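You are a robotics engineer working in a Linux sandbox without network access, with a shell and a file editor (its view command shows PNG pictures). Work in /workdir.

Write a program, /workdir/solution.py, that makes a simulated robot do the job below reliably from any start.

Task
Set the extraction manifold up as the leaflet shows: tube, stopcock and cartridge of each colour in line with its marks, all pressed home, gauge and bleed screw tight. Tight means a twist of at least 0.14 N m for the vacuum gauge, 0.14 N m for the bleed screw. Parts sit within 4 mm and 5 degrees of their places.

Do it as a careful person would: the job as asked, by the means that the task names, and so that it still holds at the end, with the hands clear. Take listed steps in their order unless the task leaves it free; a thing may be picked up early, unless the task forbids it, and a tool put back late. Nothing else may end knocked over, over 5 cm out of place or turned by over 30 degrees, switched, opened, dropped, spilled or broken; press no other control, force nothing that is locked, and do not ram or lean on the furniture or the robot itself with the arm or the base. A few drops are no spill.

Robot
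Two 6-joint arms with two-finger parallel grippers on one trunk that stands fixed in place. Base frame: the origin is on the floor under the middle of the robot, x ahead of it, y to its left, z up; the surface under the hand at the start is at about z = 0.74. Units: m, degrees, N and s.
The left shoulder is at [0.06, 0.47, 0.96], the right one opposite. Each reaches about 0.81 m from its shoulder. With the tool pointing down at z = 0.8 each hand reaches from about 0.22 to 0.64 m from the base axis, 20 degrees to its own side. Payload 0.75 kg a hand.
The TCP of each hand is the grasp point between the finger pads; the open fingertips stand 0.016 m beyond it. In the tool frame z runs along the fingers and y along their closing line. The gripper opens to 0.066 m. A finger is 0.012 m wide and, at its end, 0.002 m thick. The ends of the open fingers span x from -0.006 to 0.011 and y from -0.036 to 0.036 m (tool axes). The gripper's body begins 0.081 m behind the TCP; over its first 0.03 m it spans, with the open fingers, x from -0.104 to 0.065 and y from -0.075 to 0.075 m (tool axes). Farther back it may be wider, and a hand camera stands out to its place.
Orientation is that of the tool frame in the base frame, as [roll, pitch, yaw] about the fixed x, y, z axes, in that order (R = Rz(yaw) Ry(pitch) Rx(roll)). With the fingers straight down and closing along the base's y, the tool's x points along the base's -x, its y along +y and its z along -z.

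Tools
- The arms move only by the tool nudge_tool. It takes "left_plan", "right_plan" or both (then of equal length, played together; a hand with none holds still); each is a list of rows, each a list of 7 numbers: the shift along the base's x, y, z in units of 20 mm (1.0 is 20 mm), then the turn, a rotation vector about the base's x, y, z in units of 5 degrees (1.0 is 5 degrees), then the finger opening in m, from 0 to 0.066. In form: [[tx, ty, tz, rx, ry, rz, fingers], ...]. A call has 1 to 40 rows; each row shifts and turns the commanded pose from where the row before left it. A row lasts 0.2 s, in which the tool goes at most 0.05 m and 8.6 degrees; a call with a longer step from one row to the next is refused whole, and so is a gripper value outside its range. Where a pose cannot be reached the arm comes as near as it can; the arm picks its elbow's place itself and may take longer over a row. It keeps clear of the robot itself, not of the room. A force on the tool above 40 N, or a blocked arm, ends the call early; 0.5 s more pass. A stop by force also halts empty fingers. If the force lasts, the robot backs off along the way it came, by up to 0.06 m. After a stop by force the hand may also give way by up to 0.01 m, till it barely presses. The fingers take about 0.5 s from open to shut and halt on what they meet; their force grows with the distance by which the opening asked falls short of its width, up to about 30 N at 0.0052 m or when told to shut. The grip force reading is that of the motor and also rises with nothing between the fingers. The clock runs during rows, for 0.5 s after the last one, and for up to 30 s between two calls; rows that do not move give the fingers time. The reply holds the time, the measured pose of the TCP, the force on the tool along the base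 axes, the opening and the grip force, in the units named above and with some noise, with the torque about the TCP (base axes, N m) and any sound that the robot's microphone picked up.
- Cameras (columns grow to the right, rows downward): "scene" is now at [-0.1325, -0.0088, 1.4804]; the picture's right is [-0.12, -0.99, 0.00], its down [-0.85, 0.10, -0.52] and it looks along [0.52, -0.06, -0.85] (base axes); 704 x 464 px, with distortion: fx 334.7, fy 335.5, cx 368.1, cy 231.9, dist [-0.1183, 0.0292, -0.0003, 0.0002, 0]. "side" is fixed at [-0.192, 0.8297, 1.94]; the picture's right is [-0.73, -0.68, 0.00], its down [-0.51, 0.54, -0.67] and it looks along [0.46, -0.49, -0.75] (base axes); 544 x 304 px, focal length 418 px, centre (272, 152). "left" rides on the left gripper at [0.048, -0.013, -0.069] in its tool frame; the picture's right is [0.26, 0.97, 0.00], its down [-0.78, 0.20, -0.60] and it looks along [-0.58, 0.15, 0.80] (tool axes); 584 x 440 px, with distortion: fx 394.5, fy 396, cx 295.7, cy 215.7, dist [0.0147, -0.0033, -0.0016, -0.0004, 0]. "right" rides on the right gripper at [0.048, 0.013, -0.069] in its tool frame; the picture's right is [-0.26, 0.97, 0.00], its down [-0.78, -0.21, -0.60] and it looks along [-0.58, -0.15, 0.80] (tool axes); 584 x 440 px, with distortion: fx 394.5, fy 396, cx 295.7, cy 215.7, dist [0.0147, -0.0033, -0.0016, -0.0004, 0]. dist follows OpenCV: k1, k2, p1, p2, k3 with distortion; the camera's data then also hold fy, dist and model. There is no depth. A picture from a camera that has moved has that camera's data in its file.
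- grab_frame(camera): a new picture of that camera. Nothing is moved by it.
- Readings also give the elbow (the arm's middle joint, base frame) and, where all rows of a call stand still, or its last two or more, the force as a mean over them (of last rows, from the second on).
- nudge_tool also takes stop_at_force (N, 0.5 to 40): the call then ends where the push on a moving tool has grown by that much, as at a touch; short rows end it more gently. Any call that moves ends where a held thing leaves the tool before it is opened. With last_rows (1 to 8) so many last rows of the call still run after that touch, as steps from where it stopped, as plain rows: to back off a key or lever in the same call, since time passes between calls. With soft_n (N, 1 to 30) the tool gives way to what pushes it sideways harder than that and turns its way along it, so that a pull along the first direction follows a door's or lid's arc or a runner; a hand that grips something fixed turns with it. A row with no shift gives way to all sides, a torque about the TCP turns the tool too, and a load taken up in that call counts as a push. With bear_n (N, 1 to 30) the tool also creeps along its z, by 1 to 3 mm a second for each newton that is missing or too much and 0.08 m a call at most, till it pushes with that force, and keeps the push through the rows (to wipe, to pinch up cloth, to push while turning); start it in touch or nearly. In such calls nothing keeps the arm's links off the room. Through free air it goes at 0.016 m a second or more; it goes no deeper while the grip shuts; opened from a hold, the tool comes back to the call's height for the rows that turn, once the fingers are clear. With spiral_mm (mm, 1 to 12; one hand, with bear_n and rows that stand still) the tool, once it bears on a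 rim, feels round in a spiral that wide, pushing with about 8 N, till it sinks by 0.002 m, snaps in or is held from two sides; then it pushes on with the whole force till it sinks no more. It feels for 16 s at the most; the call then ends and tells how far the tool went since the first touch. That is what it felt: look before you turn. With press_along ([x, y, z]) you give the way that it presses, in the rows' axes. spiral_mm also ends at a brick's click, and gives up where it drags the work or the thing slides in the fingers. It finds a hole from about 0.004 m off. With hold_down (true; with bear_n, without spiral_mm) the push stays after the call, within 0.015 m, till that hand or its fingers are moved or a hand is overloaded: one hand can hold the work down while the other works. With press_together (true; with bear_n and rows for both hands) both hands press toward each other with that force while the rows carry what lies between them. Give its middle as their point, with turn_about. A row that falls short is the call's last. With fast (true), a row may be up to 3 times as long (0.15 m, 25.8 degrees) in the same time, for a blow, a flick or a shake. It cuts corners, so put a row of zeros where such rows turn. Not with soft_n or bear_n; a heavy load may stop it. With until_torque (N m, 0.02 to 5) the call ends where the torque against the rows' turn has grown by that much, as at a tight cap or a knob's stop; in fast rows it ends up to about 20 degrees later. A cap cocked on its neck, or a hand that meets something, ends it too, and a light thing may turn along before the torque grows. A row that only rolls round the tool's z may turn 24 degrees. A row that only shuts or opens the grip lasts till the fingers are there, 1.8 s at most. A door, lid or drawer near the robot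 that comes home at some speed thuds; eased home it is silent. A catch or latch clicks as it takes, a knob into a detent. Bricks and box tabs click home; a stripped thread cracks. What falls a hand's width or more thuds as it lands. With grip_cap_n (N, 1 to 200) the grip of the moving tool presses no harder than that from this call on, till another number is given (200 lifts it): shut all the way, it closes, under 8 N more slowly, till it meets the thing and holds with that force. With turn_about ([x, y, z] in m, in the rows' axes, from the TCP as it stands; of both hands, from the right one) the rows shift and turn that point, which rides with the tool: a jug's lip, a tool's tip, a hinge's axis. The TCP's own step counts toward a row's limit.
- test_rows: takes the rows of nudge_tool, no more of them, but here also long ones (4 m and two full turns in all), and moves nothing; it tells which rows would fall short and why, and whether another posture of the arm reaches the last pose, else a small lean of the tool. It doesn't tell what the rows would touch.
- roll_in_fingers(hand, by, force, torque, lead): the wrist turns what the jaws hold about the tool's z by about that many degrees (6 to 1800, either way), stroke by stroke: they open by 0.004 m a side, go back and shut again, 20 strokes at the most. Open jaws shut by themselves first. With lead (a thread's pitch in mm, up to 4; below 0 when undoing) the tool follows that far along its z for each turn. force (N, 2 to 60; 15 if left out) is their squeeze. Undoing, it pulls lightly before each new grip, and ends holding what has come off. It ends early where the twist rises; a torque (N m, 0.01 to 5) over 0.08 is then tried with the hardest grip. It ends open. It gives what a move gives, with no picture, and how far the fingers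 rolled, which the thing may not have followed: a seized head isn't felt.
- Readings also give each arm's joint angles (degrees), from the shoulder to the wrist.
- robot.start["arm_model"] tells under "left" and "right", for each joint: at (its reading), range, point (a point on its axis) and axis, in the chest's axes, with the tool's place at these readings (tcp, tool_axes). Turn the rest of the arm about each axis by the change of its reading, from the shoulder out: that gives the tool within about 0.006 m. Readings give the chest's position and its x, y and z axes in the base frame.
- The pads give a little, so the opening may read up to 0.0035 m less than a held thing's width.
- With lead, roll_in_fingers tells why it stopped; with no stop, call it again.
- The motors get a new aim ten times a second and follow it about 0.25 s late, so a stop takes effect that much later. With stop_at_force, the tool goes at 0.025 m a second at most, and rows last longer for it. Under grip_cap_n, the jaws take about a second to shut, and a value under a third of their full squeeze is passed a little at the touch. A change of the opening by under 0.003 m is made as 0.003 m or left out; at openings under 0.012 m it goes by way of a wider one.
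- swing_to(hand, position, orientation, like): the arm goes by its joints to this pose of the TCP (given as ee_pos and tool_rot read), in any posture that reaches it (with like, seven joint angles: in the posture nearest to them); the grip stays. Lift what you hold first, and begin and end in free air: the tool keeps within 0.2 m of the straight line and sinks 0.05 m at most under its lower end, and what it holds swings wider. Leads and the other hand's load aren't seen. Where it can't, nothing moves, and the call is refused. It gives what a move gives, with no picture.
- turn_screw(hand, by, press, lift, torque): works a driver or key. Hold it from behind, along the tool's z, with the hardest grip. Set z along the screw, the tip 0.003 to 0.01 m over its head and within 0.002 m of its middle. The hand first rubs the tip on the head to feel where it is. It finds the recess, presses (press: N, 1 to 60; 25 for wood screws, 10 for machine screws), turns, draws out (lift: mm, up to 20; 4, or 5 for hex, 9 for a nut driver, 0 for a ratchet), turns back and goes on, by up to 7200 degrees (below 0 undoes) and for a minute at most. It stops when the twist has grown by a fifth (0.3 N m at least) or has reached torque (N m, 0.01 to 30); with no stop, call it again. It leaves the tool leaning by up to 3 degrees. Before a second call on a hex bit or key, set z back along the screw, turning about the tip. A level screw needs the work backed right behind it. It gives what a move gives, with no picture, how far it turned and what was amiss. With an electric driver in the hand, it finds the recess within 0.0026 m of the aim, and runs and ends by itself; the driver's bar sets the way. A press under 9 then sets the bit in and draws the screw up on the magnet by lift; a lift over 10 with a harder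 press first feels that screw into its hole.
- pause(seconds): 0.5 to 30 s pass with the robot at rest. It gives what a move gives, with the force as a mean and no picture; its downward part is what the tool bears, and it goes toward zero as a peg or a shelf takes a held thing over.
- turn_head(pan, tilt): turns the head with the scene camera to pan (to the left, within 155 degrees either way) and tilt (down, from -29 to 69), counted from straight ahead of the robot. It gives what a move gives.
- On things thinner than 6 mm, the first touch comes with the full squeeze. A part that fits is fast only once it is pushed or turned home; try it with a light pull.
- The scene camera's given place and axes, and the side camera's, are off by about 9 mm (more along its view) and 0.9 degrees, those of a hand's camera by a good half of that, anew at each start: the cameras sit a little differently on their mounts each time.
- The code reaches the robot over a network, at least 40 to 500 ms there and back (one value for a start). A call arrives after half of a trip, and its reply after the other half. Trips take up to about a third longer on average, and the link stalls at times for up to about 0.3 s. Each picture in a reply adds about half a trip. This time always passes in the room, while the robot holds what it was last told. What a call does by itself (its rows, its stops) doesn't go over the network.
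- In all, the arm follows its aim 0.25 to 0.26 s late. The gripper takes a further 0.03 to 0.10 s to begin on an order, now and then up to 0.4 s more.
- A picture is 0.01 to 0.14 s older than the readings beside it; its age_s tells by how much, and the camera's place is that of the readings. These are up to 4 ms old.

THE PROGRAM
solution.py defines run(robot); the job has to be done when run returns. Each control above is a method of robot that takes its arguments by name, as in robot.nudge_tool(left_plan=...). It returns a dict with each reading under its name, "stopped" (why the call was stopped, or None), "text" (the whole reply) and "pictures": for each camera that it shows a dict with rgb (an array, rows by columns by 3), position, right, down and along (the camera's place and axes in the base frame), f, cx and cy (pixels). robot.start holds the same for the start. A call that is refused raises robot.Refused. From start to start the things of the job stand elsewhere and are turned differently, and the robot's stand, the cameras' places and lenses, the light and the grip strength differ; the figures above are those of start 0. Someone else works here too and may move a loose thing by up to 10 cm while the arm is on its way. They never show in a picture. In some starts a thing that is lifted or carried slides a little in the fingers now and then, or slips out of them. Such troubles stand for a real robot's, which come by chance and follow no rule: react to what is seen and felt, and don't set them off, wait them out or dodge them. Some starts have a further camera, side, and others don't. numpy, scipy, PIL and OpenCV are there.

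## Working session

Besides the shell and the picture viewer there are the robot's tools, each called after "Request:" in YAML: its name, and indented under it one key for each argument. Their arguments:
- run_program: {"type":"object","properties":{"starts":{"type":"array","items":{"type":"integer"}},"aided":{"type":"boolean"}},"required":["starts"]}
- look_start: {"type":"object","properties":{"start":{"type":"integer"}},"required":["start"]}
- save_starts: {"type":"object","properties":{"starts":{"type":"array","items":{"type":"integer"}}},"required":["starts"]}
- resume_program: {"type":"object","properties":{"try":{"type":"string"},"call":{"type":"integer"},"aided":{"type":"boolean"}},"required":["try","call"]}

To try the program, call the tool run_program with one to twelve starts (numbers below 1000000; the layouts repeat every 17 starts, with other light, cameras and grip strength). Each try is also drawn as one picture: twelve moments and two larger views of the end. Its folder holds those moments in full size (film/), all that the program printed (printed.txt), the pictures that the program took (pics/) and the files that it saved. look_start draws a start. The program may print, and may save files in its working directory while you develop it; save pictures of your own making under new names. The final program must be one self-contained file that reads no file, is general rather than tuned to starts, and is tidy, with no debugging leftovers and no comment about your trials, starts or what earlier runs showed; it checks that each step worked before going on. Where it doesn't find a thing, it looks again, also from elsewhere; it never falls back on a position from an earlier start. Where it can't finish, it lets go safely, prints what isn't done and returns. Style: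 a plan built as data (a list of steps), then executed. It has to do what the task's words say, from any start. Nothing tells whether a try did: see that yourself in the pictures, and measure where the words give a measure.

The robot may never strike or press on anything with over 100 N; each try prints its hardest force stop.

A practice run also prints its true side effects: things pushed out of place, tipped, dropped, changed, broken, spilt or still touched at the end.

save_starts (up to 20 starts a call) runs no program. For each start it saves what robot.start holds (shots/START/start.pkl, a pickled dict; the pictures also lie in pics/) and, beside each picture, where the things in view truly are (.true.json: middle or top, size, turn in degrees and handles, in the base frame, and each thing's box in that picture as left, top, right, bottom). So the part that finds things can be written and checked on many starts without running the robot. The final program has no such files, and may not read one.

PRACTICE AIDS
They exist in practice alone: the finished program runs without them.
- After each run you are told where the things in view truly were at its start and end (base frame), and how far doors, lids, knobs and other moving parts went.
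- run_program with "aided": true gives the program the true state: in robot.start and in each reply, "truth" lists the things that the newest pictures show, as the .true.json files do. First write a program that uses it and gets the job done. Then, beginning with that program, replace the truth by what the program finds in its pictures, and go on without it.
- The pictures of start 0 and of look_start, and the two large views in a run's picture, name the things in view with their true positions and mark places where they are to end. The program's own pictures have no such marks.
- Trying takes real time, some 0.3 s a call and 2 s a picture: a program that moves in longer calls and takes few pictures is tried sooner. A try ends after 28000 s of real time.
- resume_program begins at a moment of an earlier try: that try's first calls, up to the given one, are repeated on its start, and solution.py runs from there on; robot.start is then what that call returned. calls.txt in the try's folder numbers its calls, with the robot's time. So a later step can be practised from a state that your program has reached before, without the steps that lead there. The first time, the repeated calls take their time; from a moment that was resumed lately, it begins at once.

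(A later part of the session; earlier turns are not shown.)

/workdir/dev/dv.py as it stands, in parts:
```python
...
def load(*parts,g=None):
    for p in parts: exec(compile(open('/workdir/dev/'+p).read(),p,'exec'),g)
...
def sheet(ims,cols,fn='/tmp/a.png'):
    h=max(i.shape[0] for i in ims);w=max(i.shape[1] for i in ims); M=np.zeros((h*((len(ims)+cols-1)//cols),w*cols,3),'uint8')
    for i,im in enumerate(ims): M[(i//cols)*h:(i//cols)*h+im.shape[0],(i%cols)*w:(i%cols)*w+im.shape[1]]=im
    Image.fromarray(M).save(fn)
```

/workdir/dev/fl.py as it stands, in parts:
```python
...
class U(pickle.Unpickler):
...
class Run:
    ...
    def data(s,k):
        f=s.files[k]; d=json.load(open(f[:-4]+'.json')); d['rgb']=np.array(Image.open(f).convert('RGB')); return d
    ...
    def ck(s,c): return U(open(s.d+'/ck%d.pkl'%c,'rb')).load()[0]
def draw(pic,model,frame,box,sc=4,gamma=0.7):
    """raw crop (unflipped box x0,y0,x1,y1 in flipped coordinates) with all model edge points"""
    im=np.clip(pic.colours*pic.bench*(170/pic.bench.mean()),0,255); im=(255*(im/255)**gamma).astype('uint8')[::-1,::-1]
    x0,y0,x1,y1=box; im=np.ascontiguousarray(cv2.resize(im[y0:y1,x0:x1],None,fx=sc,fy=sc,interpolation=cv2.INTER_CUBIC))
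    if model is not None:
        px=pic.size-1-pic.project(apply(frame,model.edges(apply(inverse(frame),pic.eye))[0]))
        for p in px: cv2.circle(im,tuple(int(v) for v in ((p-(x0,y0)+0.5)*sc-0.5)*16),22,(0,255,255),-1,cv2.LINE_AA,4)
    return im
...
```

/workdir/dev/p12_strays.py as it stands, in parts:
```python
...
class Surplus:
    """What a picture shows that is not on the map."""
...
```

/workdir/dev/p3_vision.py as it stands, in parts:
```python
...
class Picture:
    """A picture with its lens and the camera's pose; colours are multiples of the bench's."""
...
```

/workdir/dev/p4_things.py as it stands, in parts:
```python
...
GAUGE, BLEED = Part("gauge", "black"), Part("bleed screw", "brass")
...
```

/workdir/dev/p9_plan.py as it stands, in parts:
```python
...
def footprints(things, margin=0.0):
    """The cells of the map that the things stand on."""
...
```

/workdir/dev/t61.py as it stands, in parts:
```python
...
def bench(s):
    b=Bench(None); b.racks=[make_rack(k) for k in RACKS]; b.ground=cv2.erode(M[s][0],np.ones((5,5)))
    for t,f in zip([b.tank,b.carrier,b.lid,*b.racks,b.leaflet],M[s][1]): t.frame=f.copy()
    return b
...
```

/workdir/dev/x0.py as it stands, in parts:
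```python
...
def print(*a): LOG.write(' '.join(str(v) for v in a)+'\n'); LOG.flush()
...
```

```bash
cd /workdir/dev; cat p11_crew.py dbg.py drun.py xrun.py fl.py e60.py mk.sh
```

```text
# ----------------------------------------------------------------------------------------------
# The job
# ----------------------------------------------------------------------------------------------

PHASES = (("carrier",), ("tube",), ("lid", "gauge", "bleed screw", "stopcock", "cartridge"))
# How the carrier and the lid are threaded into the tank, one corner first and then along its walls: how far
# that corner keeps from the end and from the side and how high it is over the rim (mm), then roll and pitch.
THREADING = ((8, 5, 12, 12, 3.5), (8, 5, -8, 12, 3.5), (-6, 5, -8, 12, 3.5), (-5, 5, -8, 12, 0),
             (-4, -2, -8, 12, 0), (-3, -1, -10, 0, 0), (0, 0, -18, 0, 0))
CARRIER_DROP = 20 * MM
CRAMPED = 2.5


def threading(ends, sides):
    """The poses of the carrier or lid on its way in, about the pose in which it meets the rim."""
    corner = np.array([132.5 * ends, 31.5 * sides, 0]) * MM
    return [pose(corner + np.array([-ends * x, -sides * y, z]) * MM,
                 turn(np.radians([-sides * roll, ends * pitch, 0]))) @ pose(-corner) for x, y, z, roll, pitch in THREADING]


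class Crew:
    """Both hands, of which one works while the other is parked."""

    def __init__(self, robot):
        self.robot, self.bench = robot, Bench(robot)
        self.hands = [Fitter(robot, side, self.bench) for side in ("left", "right")]
        self.aside = []

    def other(self, hand):
        return self.hands[1 - self.hands.index(hand)]

    def engage(self, hand):
        self.other(hand).park()
        return hand

    def nearest(self, thing):
        return min(self.hands, key=lambda hand: hand.distance(thing))

    def park(self):
        for hand in self.hands:
            hand.park()

    def find_things(self):
        bench = self.bench
        self.park()
        self.robot.turn_head(pan=0, tilt=45)
        bench.survey()
        survey = Survey(bench, self.hands)
        sides = {thing: self.nearest(thing) for thing in (bench.lid, bench.carrier, *bench.racks)}
        for hand in map(self.engage, self.hands):
            for thing in [thing for thing, nearest in sides.items() if nearest is hand]:
                if thing.is_rack:
                    survey.read(hand, thing)
                else:
                    survey.record(hand, thing, hand.seek(thing, ROUGH_LOOK))
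            racks = [rack for rack in bench.racks if self.nearest(rack) is hand and rack not in sides]
            survey.circle(hand, min(racks or [bench.carrier, bench.lid], key=hand.distance))
            with suppress(Lost):
                survey.record(hand, bench.tank, hand.seek(bench.tank))
        for t in bench.things: log(t.name, fmt(t.frame))  #D

    def bring_tank(self, kind):
        """Moves the tank to where the hands reach it for a kind of errand, and for as many as can be after it.
        The carrier or the lid is set aside if it is badly in the way."""
        bench, tank, first = self.bench, self.bench.tank, [kind in phase for phase in PHASES].index(True)
        for _ in range(8):
            errands, stations = errands_for(bench), Stations(bench, self.hands)
            phases = [[errand for kind in phase for errand in errands[kind]] for phase in PHASES[first:]]
            move = stations.next_move(phases)
            loose = [t for t in (bench.carrier, bench.lid) if t not in tank.stack + self.aside]
            if loose and move.cost > CRAMPED:
                cost, _, thing = min((stations.next_move(phases, t).cost, abs(t.frame[1, 3]), t) for t in loose)
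                if cost <= move.cost - 1:
                    self.set_aside(thing)
                    continue
            if not np.isfinite(move.cost):
                raise Trouble("there is no way to bring the tank within reach")
            if move.turned:
                tank.frame = tank.frame @ planar(0, 0, 180)
            if not move.hand:
                return
            log('MOVE', move.hand.side, tuple(move.wall), fmt(move.frames[0]), fmt(move.frames[-1]))  #D
            self.engage(move.hand).shift_tank(tank, move.wall, move.frames)
        raise Trouble("the tank does not get to where the hands reach it")

    def set_aside(self, thing):
        log('ASIDE', thing.name)  #D
        choice = self.choose([Errand(thing.name, thing, None, thing, np.eye(4))])
        self.engage(choice.hand).fetch(choice)
        self.aside.append(thing)
        choice.hand.set_down()

    def choose(self, errands):
        """The next of the errands, which is the one for the farthest seat, and the best way to do it."""
        shoulder = self.nearest(errands[0].source).linkage.shoulder
        errand = max(errands, key=lambda e: np.linalg.norm((e.target.frame @ e.seat)[:3, 3] - shoulder))
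        return min((hand.choose(errand) for hand in self.hands), key=lambda choice: choice.cost)

    def fit(self, kind):
        """Fetches and fits all things of a kind."""
        while True:
            checkpoint(self)  #D
            holder = next((hand for hand in self.hands if hand.load), None)
            if not holder:
                errands = errands_for(self.bench)[kind]
                if not errands:
                    return
                choice = self.choose(errands)
                if not np.isfinite(choice.cost):
                    self.bring_tank(kind)
                    choice = self.choose(errands)
                log('=====', choice.errand.name, choice.hand.side, 'cost %.2f' % choice.cost, 'tilt %.0f' % (180 - lean_of(choice.grip)), 'head %.0f' % heading_of(choice.grip), 'turns %.0f %.0f' % (yaw_of(choice.start), yaw_of(choice.seat)))  #D
                if not np.isfinite(choice.cost):
                    raise Trouble(f"no hand reaches both the {choice.errand.name} and its seat")
                holder = self.engage(choice.hand)
                holder.fetch(choice)
            self.deliver(holder)

    def deliver(self, holder):
        errand = holder.choice.errand
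        cost, seat = self.engage(holder).best_seat(errand, holder.choice.grip)
        if not np.isfinite(cost):
            holder.put_back()
        elif errand.part:
            holder.insert(errand.target, seat)
        else:
            self.put_in_tank(holder, self.other(holder))

    def put_in_tank(self, holder, watcher):
        """One hand threads the carrier or the lid into the tank, which it hides from that hand's camera.
        The other hand watches."""
        errand = holder.choice.errand
        thing, tank = errand.source, errand.target

        def at(change):
            return tank.frame @ lift(errand.entry) @ errand.seat @ change @ inverse(holder.load.grip)

        def watch(earlier):
            holder.regard_load(holder.picture())
            seen = None if watcher.parked else watcher.watch(holder, tank, earlier)
            while seen is None:
                view = next(views, None)
                if view is None:
                    raise Lost(tank)
                watcher.travel(view, within=10 * MM)
                seen = watcher.watch(holder, tank, None)
            return seen

        way = min((threading(*corner) for corner in product((1, -1), repeat=2)), key=lambda way: holder.stretch(at(way[0])))
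        views = watcher.viewpoints(tank, 0.09, (0.36, 0.4, 0.45), np.vstack([holder.limb(at(step)) for step in way]))
        watcher.opening = WIDEST
        holder.travel(holder.within_reach(at(lift(0.04))))
        seen = watch(None)
        holder.go(at(lift(0.015) @ way[0]), step=15 * MM, within=4 * MM)
        seen = watch(seen)
        holder.go(at(way[0]), step=8 * MM, within=2 * MM)
        holder.glide(*map(at, way[1:]), step=4 * MM, free=False)
        holder.regard_load(holder.picture())
        watcher.watch(holder, tank, seen)
        drop = CARRIER_DROP if thing is self.bench.carrier else 0
        holder.lower(at(lift(drop - errand.entry)))
        if holder.load_over(tank.frame @ errand.seat) > 1.5 * drop + 8 * MM or lean_of(holder.tool @ holder.load.grip) > 4:
            raise Trouble(f"the {thing.name} does not go into the tank")
        if not drop:
            holder.push(holder.tool, 12)
            holder.ease()
        thing.frame, thing.stack = tank.frame @ errand.seat, tank.stack
        tank.stack.append(thing)
        holder.let_go(holder.width + 6 * MM)
        holder.look(thing, first=True)
        rel('tank', thing.name)  #D

    def screw_in(self, part):
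        lid = self.bench.lid
        self.fit(part.kind)
        place = tool_pose(apply(lid.frame @ lid.seat(part), UP * 0.03), 0)
        self.engage(min(self.hands, key=lambda hand: hand.stretch(place))).tighten(lid, part)

    def recover(self, trouble):
        """Gets the hands clear after some trouble, and finds again what was lost."""
        for hand in self.hands:
            if not hand.parked and hand.tool[2, 3] < BENCH + 0.25:
                hand.rise()
        if isinstance(trouble, Lost):
            thing = trouble.thing.stack[-1]
            self.park()
            self.bench.locate(thing)
            free = [hand for hand in self.hands if not hand.load or hand.choice.errand.part]
            self.engage(min(free, key=lambda hand: hand.distance(thing))).inspect(thing)


PLAN = [
    ("find the things", Crew.find_things),
    ("bring the tank within reach for the carrier", Crew.bring_tank, "carrier"),
    ("set the carrier into the tank", Crew.fit, "carrier"),
    ("bring the tank within reach for the tubes", Crew.bring_tank, "tube"),
    ("put the tubes into the carrier", Crew.fit, "tube"),
    ("bring the tank within reach for the lid and its parts", Crew.bring_tank, "lid"),
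    ("put the lid on", Crew.fit, "lid"),
    ("screw the gauge in", Crew.screw_in, GAUGE),
    ("screw the bleed screw in", Crew.screw_in, BLEED),
    ("press the stopcocks home", Crew.fit, "stopcock"),
    ("press the cartridges home", Crew.fit, "cartridge"),
    ("take the hands away", Crew.park),
]
import pickle as _pk, time as _time, os as _os, sys as _sys
np.set_printoptions(precision=3, suppress=True, linewidth=200)
Cylinder.through = 0
_LOG = open('log.txt', 'w'); _REC = []; _S = {'n': 0, 'calls': 0, 'clock': 0.0, 'grabs': 0}
def log(*a): _LOG.write('[%d %.0fs] ' % (_S['calls'], _S['clock']) + ' '.join(str(v) for v in a) + '\n'); _LOG.flush()
def rec(tag, r): _REC.append((tag, r))
def save(): _pk.dump(_REC, open('log.pkl', 'wb'))
def fmt(f): return '(%.1f %.1f %.1f|%.1f %.1f %.1f)' % (*f[:3, 3] * 1e3, *np.degrees(turn_vector(f[:3, :3])))
def _who():
    f, o = _sys._getframe(2), []
    while f and len(o) < 4:
        if f.f_code.co_name[0] not in '<_' and f.f_code.co_name not in ('send', 'glide', 'reach', 'run'): o.append(f.f_code.co_name)
        f = f.f_back
    return '<'.join(o)
_fit0 = Fit.__init__
def _fit(self, picture, model, others, guess, *a, **k):
    _fit0(self, picture, model, others, guess, *a, **k)
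    if not hasattr(picture, 'n'): _S['n'] += 1; picture.n = _S['n']; picture.drawn = []
    m = self.matches; who = _who()
    log('   fit p%d %s s%.2f w%.2f d%.2f n%d ch' % (picture.n, who, self.support, self.weakest, self.doubt * 1e3, m.count), (self.change[:3] * 1e3).round(1), np.degrees(self.change[3:]).round(1))
    if 'read_rack' not in who: _REC.append(dict(n=picture.n, k=_S['grabs'] - 1, call=_S['calls'], who=who, frame=picture.frame.copy(), bench=picture.bench, model=model, others=others, guess=guess, a=a, kw=k, result=self.frame, truth=_S.get('last', {}).get('truth')))
    if 'read_rack' in who and self.support < 0.75: return
    e, q = self._nearest(m.predict(self.frame), 1.0)
    picture.drawn.append((picture.project(apply(self.frame, m.points)), e, q))
    im = np.clip(picture.colours * picture.bench * (170 / picture.bench.mean()), 0, 255).astype('uint8')
    for px, e, q in picture.drawn:
        for p, ee, qq in zip(px, e, q):
            cv2.circle(im, tuple(int(v) for v in np.clip(p, -99, 999) * 16), 12, (0, 255, 0) if abs(ee) < 1.5 and qq > 0.12 else (255, 0, 0) if qq > 0.12 else (0, 200, 255), -1, cv2.LINE_AA, 4)
    im = np.ascontiguousarray(im[::-1, ::-1, ::-1]); cv2.putText(im, 'p%d c%d %s' % (picture.n, _S['calls'], who), (4, 14), 0, 0.42, (0, 255, 255), 1, cv2.LINE_AA)
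    cv2.imwrite('p%03d.jpg' % picture.n, im, [1, 88])
Fit.__init__ = _fit
class Spy:
    def __init__(self, robot): self._r = robot
    def __getattr__(self, name):
        f = getattr(self._r, name)
        if name in ('start', 'Refused'): return f
        def call(*a, **k):
            plan = next((x for x in k if x.endswith('_plan')), None); left = _S.get('drop')
            if plan and left is not None and plan[:-5] == _S['dropper'] and k[plan][0][6] == 0:
                rows = k[plan]; _S['drop'] -= len(rows)
                if _S['drop'] < 0:
                    _S['drop'] = None; wide = min(_S['held'] + 0.012, 0.066)
                    f(**{plan: rows[:left] + [[*w[:6], wide] for w in rows[left:left + 2]][:40 - left]}); _S['calls'] += 1
                    r = dict(f(**{plan: [[0.0] * 7]}), stopped='forced drop'); _S['calls'] += 1; _S['last'] = r; log('FORCED DROP')
                    return r
            r = f(*a, **k); _S['calls'] += 1; _S['clock'] = r.get('clock', _S['clock']); _S['last'] = r
            _S['grabs'] += name == 'grab_frame'
            if name == 'grab_frame' and 'heard' in r['text']: log('GRAB HEARD', [l for l in r['text'].split('\n') if 'heard' in l])
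            if name != 'grab_frame':
                h = 'left' if 'left_plan' in k or k.get('hand') == 'left' else 'right'; rows = k.get(h + '_plan', [])
                o = {x: v for x, v in k.items() if not x.endswith('plan')}
                extra = [l[:150] for l in dict.fromkeys(r['text'].split('\n')) if not l.startswith(('left_', 'right_', 'clock', 'chest', 'head', 'left joints', 'right joints', 'stops so far'))]
                log('   ', name[:5], h[0], len(rows), _who(), o or '', 'F', np.array(r[h + '_contact_force']), 'w%.1f' % (r[h + '_grip_width'] * 1e3), 'z%.1f' % (r[h + '_ee_pos'][2] * 1e3), *extra)
            return r
        return call
_glide0 = Arm.glide
def _glide(self, *t, **k):
    r = _glide0(self, *t, **k); e = self.tool[:3, 3] - t[-1][:3, 3]
    log('      miss', (e * 1e3).round(1), np.degrees(turn_vector(self.tool[:3, :3] @ t[-1][:3, :3].T)).round(1), *(('sag', np.degrees(self.sag).round(2), 'play', np.degrees(self.play).round(2)) if _S.get('kf') else ()))
    return r
Arm.glide = _glide
def truth(*names):
    for t in _S['last'].get('truth', []):
        if any(n in t['name'] for n in names): log('   TRUE', t['name'], *[t.get(k) for k in ('centre', 'yaw', 'tilt', 'foot_top_z')])

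def rel(a, b):
    b = b.replace(' tube', ' collection')
    T = [[t for t in _S['last'].get('truth', []) if n in t['name']] for n in (a, b)]
    if T[0] and T[1]:
        p, q = T[0][0], T[1][0]; f = planar(*p['centre'][:2], p['yaw'], BENCH)
        log('   TRUE', b, 'in', a, (apply(inverse(f), q['centre']) * 1e3).round(1), 'yaw', wrap(q['yaw'] - p['yaw']), 'tilts', p.get('tilt'), q.get('tilt'), 'foot', q['foot_top_z'], 'base', p['centre'], p['yaw'])
    else: log('   TRUE unseen', a, b)

DROPS = {}
_close0 = Fitter.close_on
def _close(self, name, width):
    _close0(self, name, width); _S['held'] = self.width; todo = DROPS.get(name)
    if todo and 'tighten' not in _who() + _sys._getframe(1).f_code.co_name: _S['drop'], _S['dropper'] = todo.pop(0), self.side
Fitter.close_on = _close
_let0 = Fitter.let_go
def _let(self, *a, **k): _S['drop'] = None; _let0(self, *a, **k)
Fitter.let_go = _let
class _P(_pk.Pickler):
    def persistent_id(self, o):
        if isinstance(o, Spy): return 'robot'
        if isinstance(o, type) and globals().get(o.__name__) is o: return o.__name__
def checkpoint(crew):
    _P(open('ck%d.pkl' % _S['calls'], 'wb')).dump((crew, dict(_S, last={})))
    log('CK', _S['calls'], 'step', _S['step'])
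def run(robot):
    robot = Spy(robot); first = 0
    if RESUME:
        class U(_pk.Unpickler):
            def persistent_load(self, p): return robot if p == 'robot' else globals()[p]
        crew, s = U(open(RESUME, 'rb')).load(); _S.update(s, grabs=0); first = s['step']
        for t in crew.bench.things: t._models = {}
        for h in crew.hands: h.__dict__.setdefault('drags', [4.0])
        if hasattr(crew.bench, 'bare'): crew.bench.ground = cv2.erode(crew.bench.bare, np.ones((5, 5))); crew.aside = []
    else: crew = Crew(robot)
    for i, (words, step, *args) in list(enumerate(PLAN))[first:LAST]:
        _S['step'] = i; log('######', i, words); checkpoint(crew)
        trouble = None
        for attempt in range(8):
            try:
                if trouble: crew.recover(trouble)
                step(crew, *args); break
            except Trouble as t:
                trouble = t; log('TROUBLE', type(t).__name__, t, '@', _tb()); truth('tank')
                if isinstance(t, Dropped) and not any(h.load for h in crew.hands): print('dropped in', words); _dump(); return
                if isinstance(t, Dropped):
                    h = next(h for h in crew.hands if h.load); n = h.choice.errand.name.replace(' tube', ' collection'); log('AT', fmt(h.tool), repr(h.reply['text'][:300]))
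                    checkpoint(crew); h.grab(); truth(n); robot.pause(seconds=2); robot.grab_frame(camera='scene'); truth(n); print('dropped in', words); _dump(); return
            except Exception:
                log('CRASH', repr(_sys.exc_info()[1]), _tb()); print('crashed in', words); _dump(); return
        else: print('failed in', words, trouble); _dump(); return
    _dump(); log('DONE')
def _tb():
    import traceback; return '<'.join('%s:%d' % (f.name, f.lineno) for f in traceback.extract_tb(_sys.exc_info()[2])[:0:-1])
def _dump(): _P(open('fits.pkl', 'wb')).dump(_REC)
class _P(_pk.Pickler):
    def persistent_id(self, o):
        if isinstance(o, Spy): return "robot"
        if isinstance(o, type) and globals().get(o.__name__) is o: return o.__name__
def checkpoint(crew): pass
def run(robot):
    robot = Spy(robot)
    class U(_pk.Unpickler):
        def persistent_load(self, p): return robot if p == 'robot' else globals()[p]
    crew, s = U(open(RESUME, 'rb')).load(); _S.update(s, grabs=0)
    try: experiment(crew)
    except Exception:
        import traceback; log('CRASH', traceback.format_exc()[-700:])
    _P(open('fits.pkl', 'wb')).dump(_REC)
# loader for fits.pkl: L=Run('030_start0'); L.fits ; L.picture(rec)
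from dv import *
import re
G={'__name__':'sol'}
load('p1_base.py','p2_solids.py','p3_vision.py','p4_things.py','p5_arm.py','p6_bench.py','p7_hand.py','p8_racks.py','p9_plan.py','p10_fitter.py','p11_crew.py','p12_strays.py',g=G)
G.update(log=lambda *a:None, fmt=lambda f:'', rel=lambda *a:None, truth=lambda *a:None, checkpoint=lambda c:None)
globals().update({k:v for k,v in G.items() if not k.startswith('__')})
class U(pickle.Unpickler):
    def persistent_load(self,p): return None if p=='robot' else G[p]
class Run:
    def __init__(s,n):
        s.d=rundir(n); s.fits=U(open(s.d+'/fits.pkl','rb')).load()
        s.files=sorted([f for f in glob.glob(s.d+'/pics/*.png') if '/000_' not in f],key=lambda f:int(re.search(r'(\d+)_[^/]*$',f).group(1)))
    def by(s,n): return [r for r in s.fits if r['n']==n]
    def data(s,k):
        f=s.files[k]; d=json.load(open(f[:-4]+'.json')); d['rgb']=np.array(Image.open(f).convert('RGB')); return d
    def raw(s,n): return s.data(s.by(n)[0]['k'])['rgb'][::-1,::-1]
    def picture(s,r): return Picture(s.data(r['k']),r['frame'],r['bench'])
    def ck(s,c): return U(open(s.d+'/ck%d.pkl'%c,'rb')).load()[0]
def draw(pic,model,frame,box,sc=4,gamma=0.7):
    """raw crop (unflipped box x0,y0,x1,y1 in flipped coordinates) with all model edge points"""
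    im=np.clip(pic.colours*pic.bench*(170/pic.bench.mean()),0,255); im=(255*(im/255)**gamma).astype('uint8')[::-1,::-1]
    x0,y0,x1,y1=box; im=np.ascontiguousarray(cv2.resize(im[y0:y1,x0:x1],None,fx=sc,fy=sc,interpolation=cv2.INTER_CUBIC))
    if model is not None:
        px=pic.size-1-pic.project(apply(frame,model.edges(apply(inverse(frame),pic.eye))[0]))
        for p in px: cv2.circle(im,tuple(int(v) for v in ((p-(x0,y0)+0.5)*sc-0.5)*16),22,(0,255,255),-1,cv2.LINE_AA,4)
    return im
def around(pic,model,frame,m=14):
    px=pic.size-1-pic.project(apply(frame,model.corners)); lo=np.maximum(px.min(0)-m,0).astype(int); hi=np.minimum(px.max(0)+m,pic.size).astype(int)
    return (*lo,*hi)
Cylinder.through=0
def experiment(crew):
    rng = np.random.default_rng(_S['calls']); b = crew.bench
    kinds = ['tube'] if b.lid not in b.tank.stack else ['gauge', 'bleed screw', 'stopcock', 'cartridge']
    for kind in kinds:
        while errands_for(b)[kind]:
            c = crew.choose(errands_for(b)[kind]); h = crew.engage(c.hand); n = c.errand.name.replace(' tube', ' collection')
            DROPS[c.errand.name] = [int(rng.integers(5, 34))]; log('=====', n, DROPS[c.errand.name])
            try: h.fetch(c); crew.deliver(h); continue
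            except Dropped: pass
            h.load = h.choice = None; at = h.tool; log('AT', fmt(at)); h.grab(); truth(n)
            h.opening = WIDEST; h.rise(); h.park(); crew.robot.grab_frame(camera='scene'); truth(n)
            T = [t for t in _S['last']['truth'] if n in t['name']]
            place = np.array(T[0]['centre']) if T else at[:3, 3] * (1, 1, 0) + UP * BENCH
            for swing in (-40, 40):
                h.travel(h.view(place, h.bearing(place) + swing, 5, 0.26), within=10 * MM); p = h.picture(); truth(n)
                _REC.append(dict(n=-1, k=_S['grabs'] - 1, frame=p.frame, bench=p.bench, part=c.errand.part, truth=_S['last']['truth'], tool=h.tool, side=h.side, scene=h.scene(None), at=at))
#!/bin/bash
# mk.sh parts... -> solution.py
cd /workdir/dev; python - "$@" <<'P'
import sys
open('/workdir/solution.py','w').write('\n\n\n'.join(open(p).read().strip('\n') for p in sys.argv[1:])+'\n')
P
python -m py_compile /workdir/solution.py
```

```bash
cd /workdir/dev; cat dv.py ed.py s.sh l.sh; for s in 40 43 45 47; do echo == $s; grep -n -B7 -A4 'TROUBLE Dropped' /workdir/runs/036_start$s/log.txt | grep -v ' fit p\|miss' | cut -c1-190; done
cat > t70.py <<'E'
from fl import *
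ims=[]
for d in sorted(glob.glob('/workdir/runs/036*')):
    cks=sorted(glob.glob(d+'/ck*.pkl'),key=lambda f:int(re.search(r'ck(\d+)',f).group(1)))
    if len(cks)<2: continue
    c=U(open(cks[1],'rb')).load()[0]; g=c.bench.ground
    im=np.dstack([g*200,g*200,footprints(c.bench.things)*255]).astype('uint8')[::-1,::-1]
    ims.append(np.ascontiguousarray(im))
sheet(ims,4)
E
python t70.py
```

```text
import pickle,glob,json,sys,time,numpy as np,cv2
from PIL import Image
np.set_printoptions(precision=3,suppress=True,linewidth=180)
def load(*parts,g=None):
    for p in parts: exec(compile(open('/workdir/dev/'+p).read(),p,'exec'),g)
def rundir(n): return sorted(glob.glob('/workdir/runs/%s*'%n))[-1]
def pics(n):
    out={}
    for t,r in pickle.load(open(rundir(n)+'/log.pkl','rb')):
        for c,p in r.get('pictures',{}).items(): out[t]=(c,p,r)
    return out
def overlay(pic,fits,sc=1,flip=True,tag=''):
    im=np.clip(pic.colours*pic.bench*(170/pic.bench.mean()),0,255).astype('uint8'); im=cv2.resize(im,None,fx=sc,fy=sc,interpolation=cv2.INTER_CUBIC)
    for ft in fits:
        m,f=ft.matches,ft.frame
        px=pic.project(m.points@f[:3,:3].T+f[:3,3]); e,qq=ft._nearest(m.predict(f),1.0)
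        for p,ee,q in zip(px,e,qq):
            c=(0,255,0) if abs(ee)<1.5 and q>0.12 else ((255,0,0) if q>0.12 else (0,200,255))
            cv2.circle(im,tuple(int(v) for v in ((p+0.5)*sc-0.5)*16),int(12*sc**.5),c,-1,cv2.LINE_AA,4)
    if flip: im=np.ascontiguousarray(im[::-1,::-1])
    cv2.putText(im,tag,(4,16),0,0.5,(255,255,0),1,cv2.LINE_AA)
    return im
def sheet(ims,cols,fn='/tmp/a.png'):
    h=max(i.shape[0] for i in ims);w=max(i.shape[1] for i in ims); M=np.zeros((h*((len(ims)+cols-1)//cols),w*cols,3),'uint8')
    for i,im in enumerate(ims): M[(i//cols)*h:(i//cols)*h+im.shape[0],(i%cols)*w:(i%cols)*w+im.shape[1]]=im
    Image.fromarray(M).save(fn)
def sub(fn,a,b,n=1):
    s=open('/workdir/dev/'+fn).read(); assert a in s,(fn,a); open('/workdir/dev/'+fn,'w').write(s.replace(a,b) if n==0 else s.replace(a,b,n))
def cut(fn,a,b,new):
    s=open('/workdir/dev/'+fn).read(); i=s.index(a); j=s.index(b,i) if b else len(s); open('/workdir/dev/'+fn,'w').write(s[:i]+new+s[j:])
#!/bin/bash
# s.sh run-prefix : short summary of every start of a run
for d in /workdir/runs/$1*/; do echo "== $(basename $d)"; grep -E "${2:-TROUBLE|CRASH|DONE|SNAP|NIP|stopped|thud|crack|MOVE}" $d/log.txt | grep -v 'torque grew' | sed -E 's/ +/ /g; s/\[ /[/g; s/ [0-9]+s\]/]/; s/\|-?0.0 -?0.0//g; s/ 740.0//g' | cut -c1-${W:-200}; done
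#!/bin/bash
# l.sh run [from-regex] [n lines] [filter-out]
f=$(ls -d /workdir/runs/$1*/ | tail -1)log.txt
sed -n "/${2:-.}/,\$p" $f | grep -vE "${4:-miss|read_rack}" | head -${3:-60} | sed -E 's/ +/ /g; s/\[ /[/g; s/ [0-9]+s\]/]/' | cut -c1-${W:-210}
== 40
161-[60 155s]     nudge l 1 grip<close_on<fetch<fit  F [ 1.8 -1.  10.7] w37.2 z797.9
162-[61 157s]     nudge l 8 go<rise<fetch<fit  F [-1.4 -1.1 -8.6] w37.2 z845.4
165-[63 161s]     nudge l 27 go<travel<put_in_tank<deliver  F [-1.3  0.7 -0.3] w0.0 z927.3 heard: thud stopped in row 13 (left hand): the held thing left the tool; the commanded pose is now 
166:[63 161s] TROUBLE Dropped the carrier has slipped out of the fingers @ send:1619<glide:878<_glide:2228<go:919<travel:1240<put_in_tank:2126<deliver:2104<fit:2094
167-[63 161s]    TRUE manifold tank [0.376, -0.025, 0.787] -86.0 0 [0.74, 0.835]
168-[63 161s] AT (329.4 212.3 932.3|115.7 113.6 -24.7) 'clock: 160.9\nleft_ee_pos: [0.3258, 0.2186, 0.9273]\nleft_tool_rot: [-179.0, 20.8, 86.5]\nleft_contact_force: [-1.3, 0.7, -0.3]\nleft_
169-[63 161s] CK 63 step 2
170-[64 161s]    TRUE tube carrier [0.317, 0.25, 0.782] -87.0 0 [0.74, 0.824]
== 43
504-[226 418s]     nudge r 1 grip<close_on<fetch<fit  F [ 1.8 -0.8 12. ] w25.8 z795.0
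505-[227 420s]     nudge r 8 go<rise<fetch<fit  F [-1.1  1.1 -9.9] w25.8 z845.4
508-[229 425s]     nudge r 21 go<travel<put_in_tank<deliver  F [3.4 6.6 1.9] w0.0 z926.0 stopped in row 18 (right hand): the held thing left the tool; the commanded pose is now the measured 
509:[229 425s] TROUBLE Dropped the lid has slipped out of the fingers @ send:1619<glide:878<_glide:2228<go:919<travel:1240<put_in_tank:2126<deliver:2104<fit:2094
510-[229 425s]    TRUE manifold tank [0.296, -0.006, 0.787] -82.0 0 [0.74, 0.835]
511-[229 425s] AT (293.5 -22.5 927.2|133.8 -119.6 -0.0) 'clock: 424.8\nleft_ee_pos: [0.2973, 0.4736, 1.0341]\nleft_tool_rot: [177.7, 1.9, 177.9]\nleft_contact_force: [2.2, -0.3, 2.7]\nleft_t
512-[229 425s] CK 229 step 6
513-[230 425s]    TRUE manifold lid [0.283, -0.072, 0.832] -84.0 0 [0.807, 0.857]
== 45
766-[362 852s]     nudge r 3 go<line_up<approach<fetch  F [-2.8 -1.6 -3. ] w40.3 z783.3
768-[363 854s]     nudge r 3 go<line_up<approach<fetch  F [-3.6 -2.7  0.4] w40.3 z783.3
771-[365 856s]     nudge r 1 grip<close_on<fetch<fit  F [ 0.5 -0.7  2.1] w24.6 z783.0
772-[366 859s]     nudge r 8 go<rise<fetch<fit  F [4.8 3.  1.2] w0.0 z832.4 stopped in row 8 (right hand): the held thing left the tool; the commanded pose is now the measured one
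773:[366 859s] TROUBLE Dropped the bleed screw has slipped out of the fingers @ send:1619<glide:878<_glide:2228<go:919<rise:1679<fetch:1703<fit:2093<screw_in:2148
774-[366 859s]    TRUE manifold tank [0.376, -0.01, 0.787] 93.0 0 [0.74, 0.835]
775-[366 859s] AT (560.2 -143.5 831.6|-48.8 152.6 8.3) 'clock: 858.7\nleft_ee_pos: [0.2964, 0.468, 1.0345]\nleft_tool_rot: [-178.7, 1.1, 178.7]\nleft_contact_force: [-1.1, -0.4, -0.4]\nleft_
776-[366 859s] CK 366 step 8
777-[368 862s]     pause r 0  {'seconds': 2} F [2.8 1.1 0.2] w0.0 z832.0
== 47
423-[192 394s]     nudge l 6 go<line_up<approach<fetch  F [ 2.9 -1.1  3. ] w25.0 z815.7
426-[194 396s]     nudge l 1 grip<close_on<fetch<fit  F [ 4.3 -1.2  8.7] w14.5 z814.4
427-[195 398s]     nudge l 8 go<rise<fetch<fit  F [-2.8  1.5 -1.1] w0.0 z854.5 stopped in row 6 (left hand): the held thing left the tool; the commanded pose is now the measured one
428:[195 398s] TROUBLE Dropped the red tube has slipped out of the fingers @ send:1619<glide:878<_glide:2228<go:919<rise:1679<fetch:1703<fit:2093
429-[195 398s]    TRUE manifold tank [0.327, 0.008, 0.787] -91.0 0 [0.74, 0.835]
430-[195 398s] AT (476.6 255.0 854.4|48.0 173.3 -0.0) 'clock: 398.2\nleft_ee_pos: [0.4766, 0.2637, 0.8545]\nleft_tool_rot: [179.2, -0.9, 149.5]\nleft_contact_force: [-2.8, 1.5, -1.1]\nleft_t
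431-[195 398s] CK 195 step 4
432-[196 398s]    TRUE red collection tube [0.472, 0.263, 0.782] -99.0 0 [0.744, 0.819]
```

View /tmp/a.png

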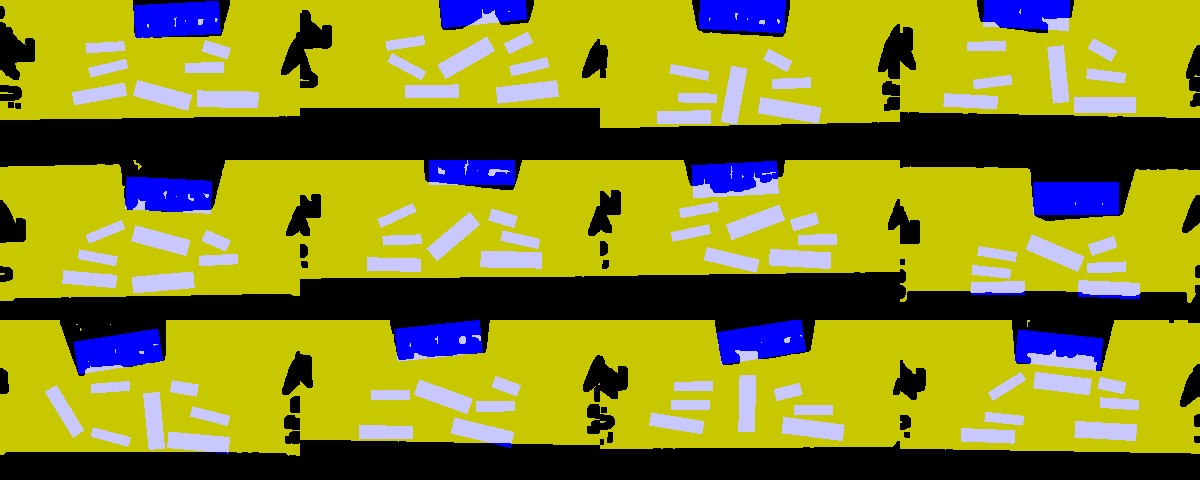

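```bash
cd /workdir/dev; cat > t71.py <<'E'
from fl import *
R=Run('041'); rs=[r for r in R.fits if r['n']==-1]; ims=[]
for r in rs:
    p=Picture(R.data(r['k']+1),r['frame'],r['bench']); s=Surplus(p,r['scene']); part=r['part']
    looks=('black',) if part==GAUGE else (part.colour,)
    c=np.array([292,330]); ims.append(draw(p,None,None,(150,170,430,440),sc=1.4,gamma=0.8)); print(tuple(part))
sheet(ims,4)
E
python t71.py
```

```text
('gauge', 'black')
('gauge', 'black')
('bleed screw', 'brass')
('bleed screw', 'brass')
('stopcock', 'red')
('stopcock', 'red')
('stopcock', 'yellow')
('stopcock', 'yellow')
('stopcock', 'green')
```

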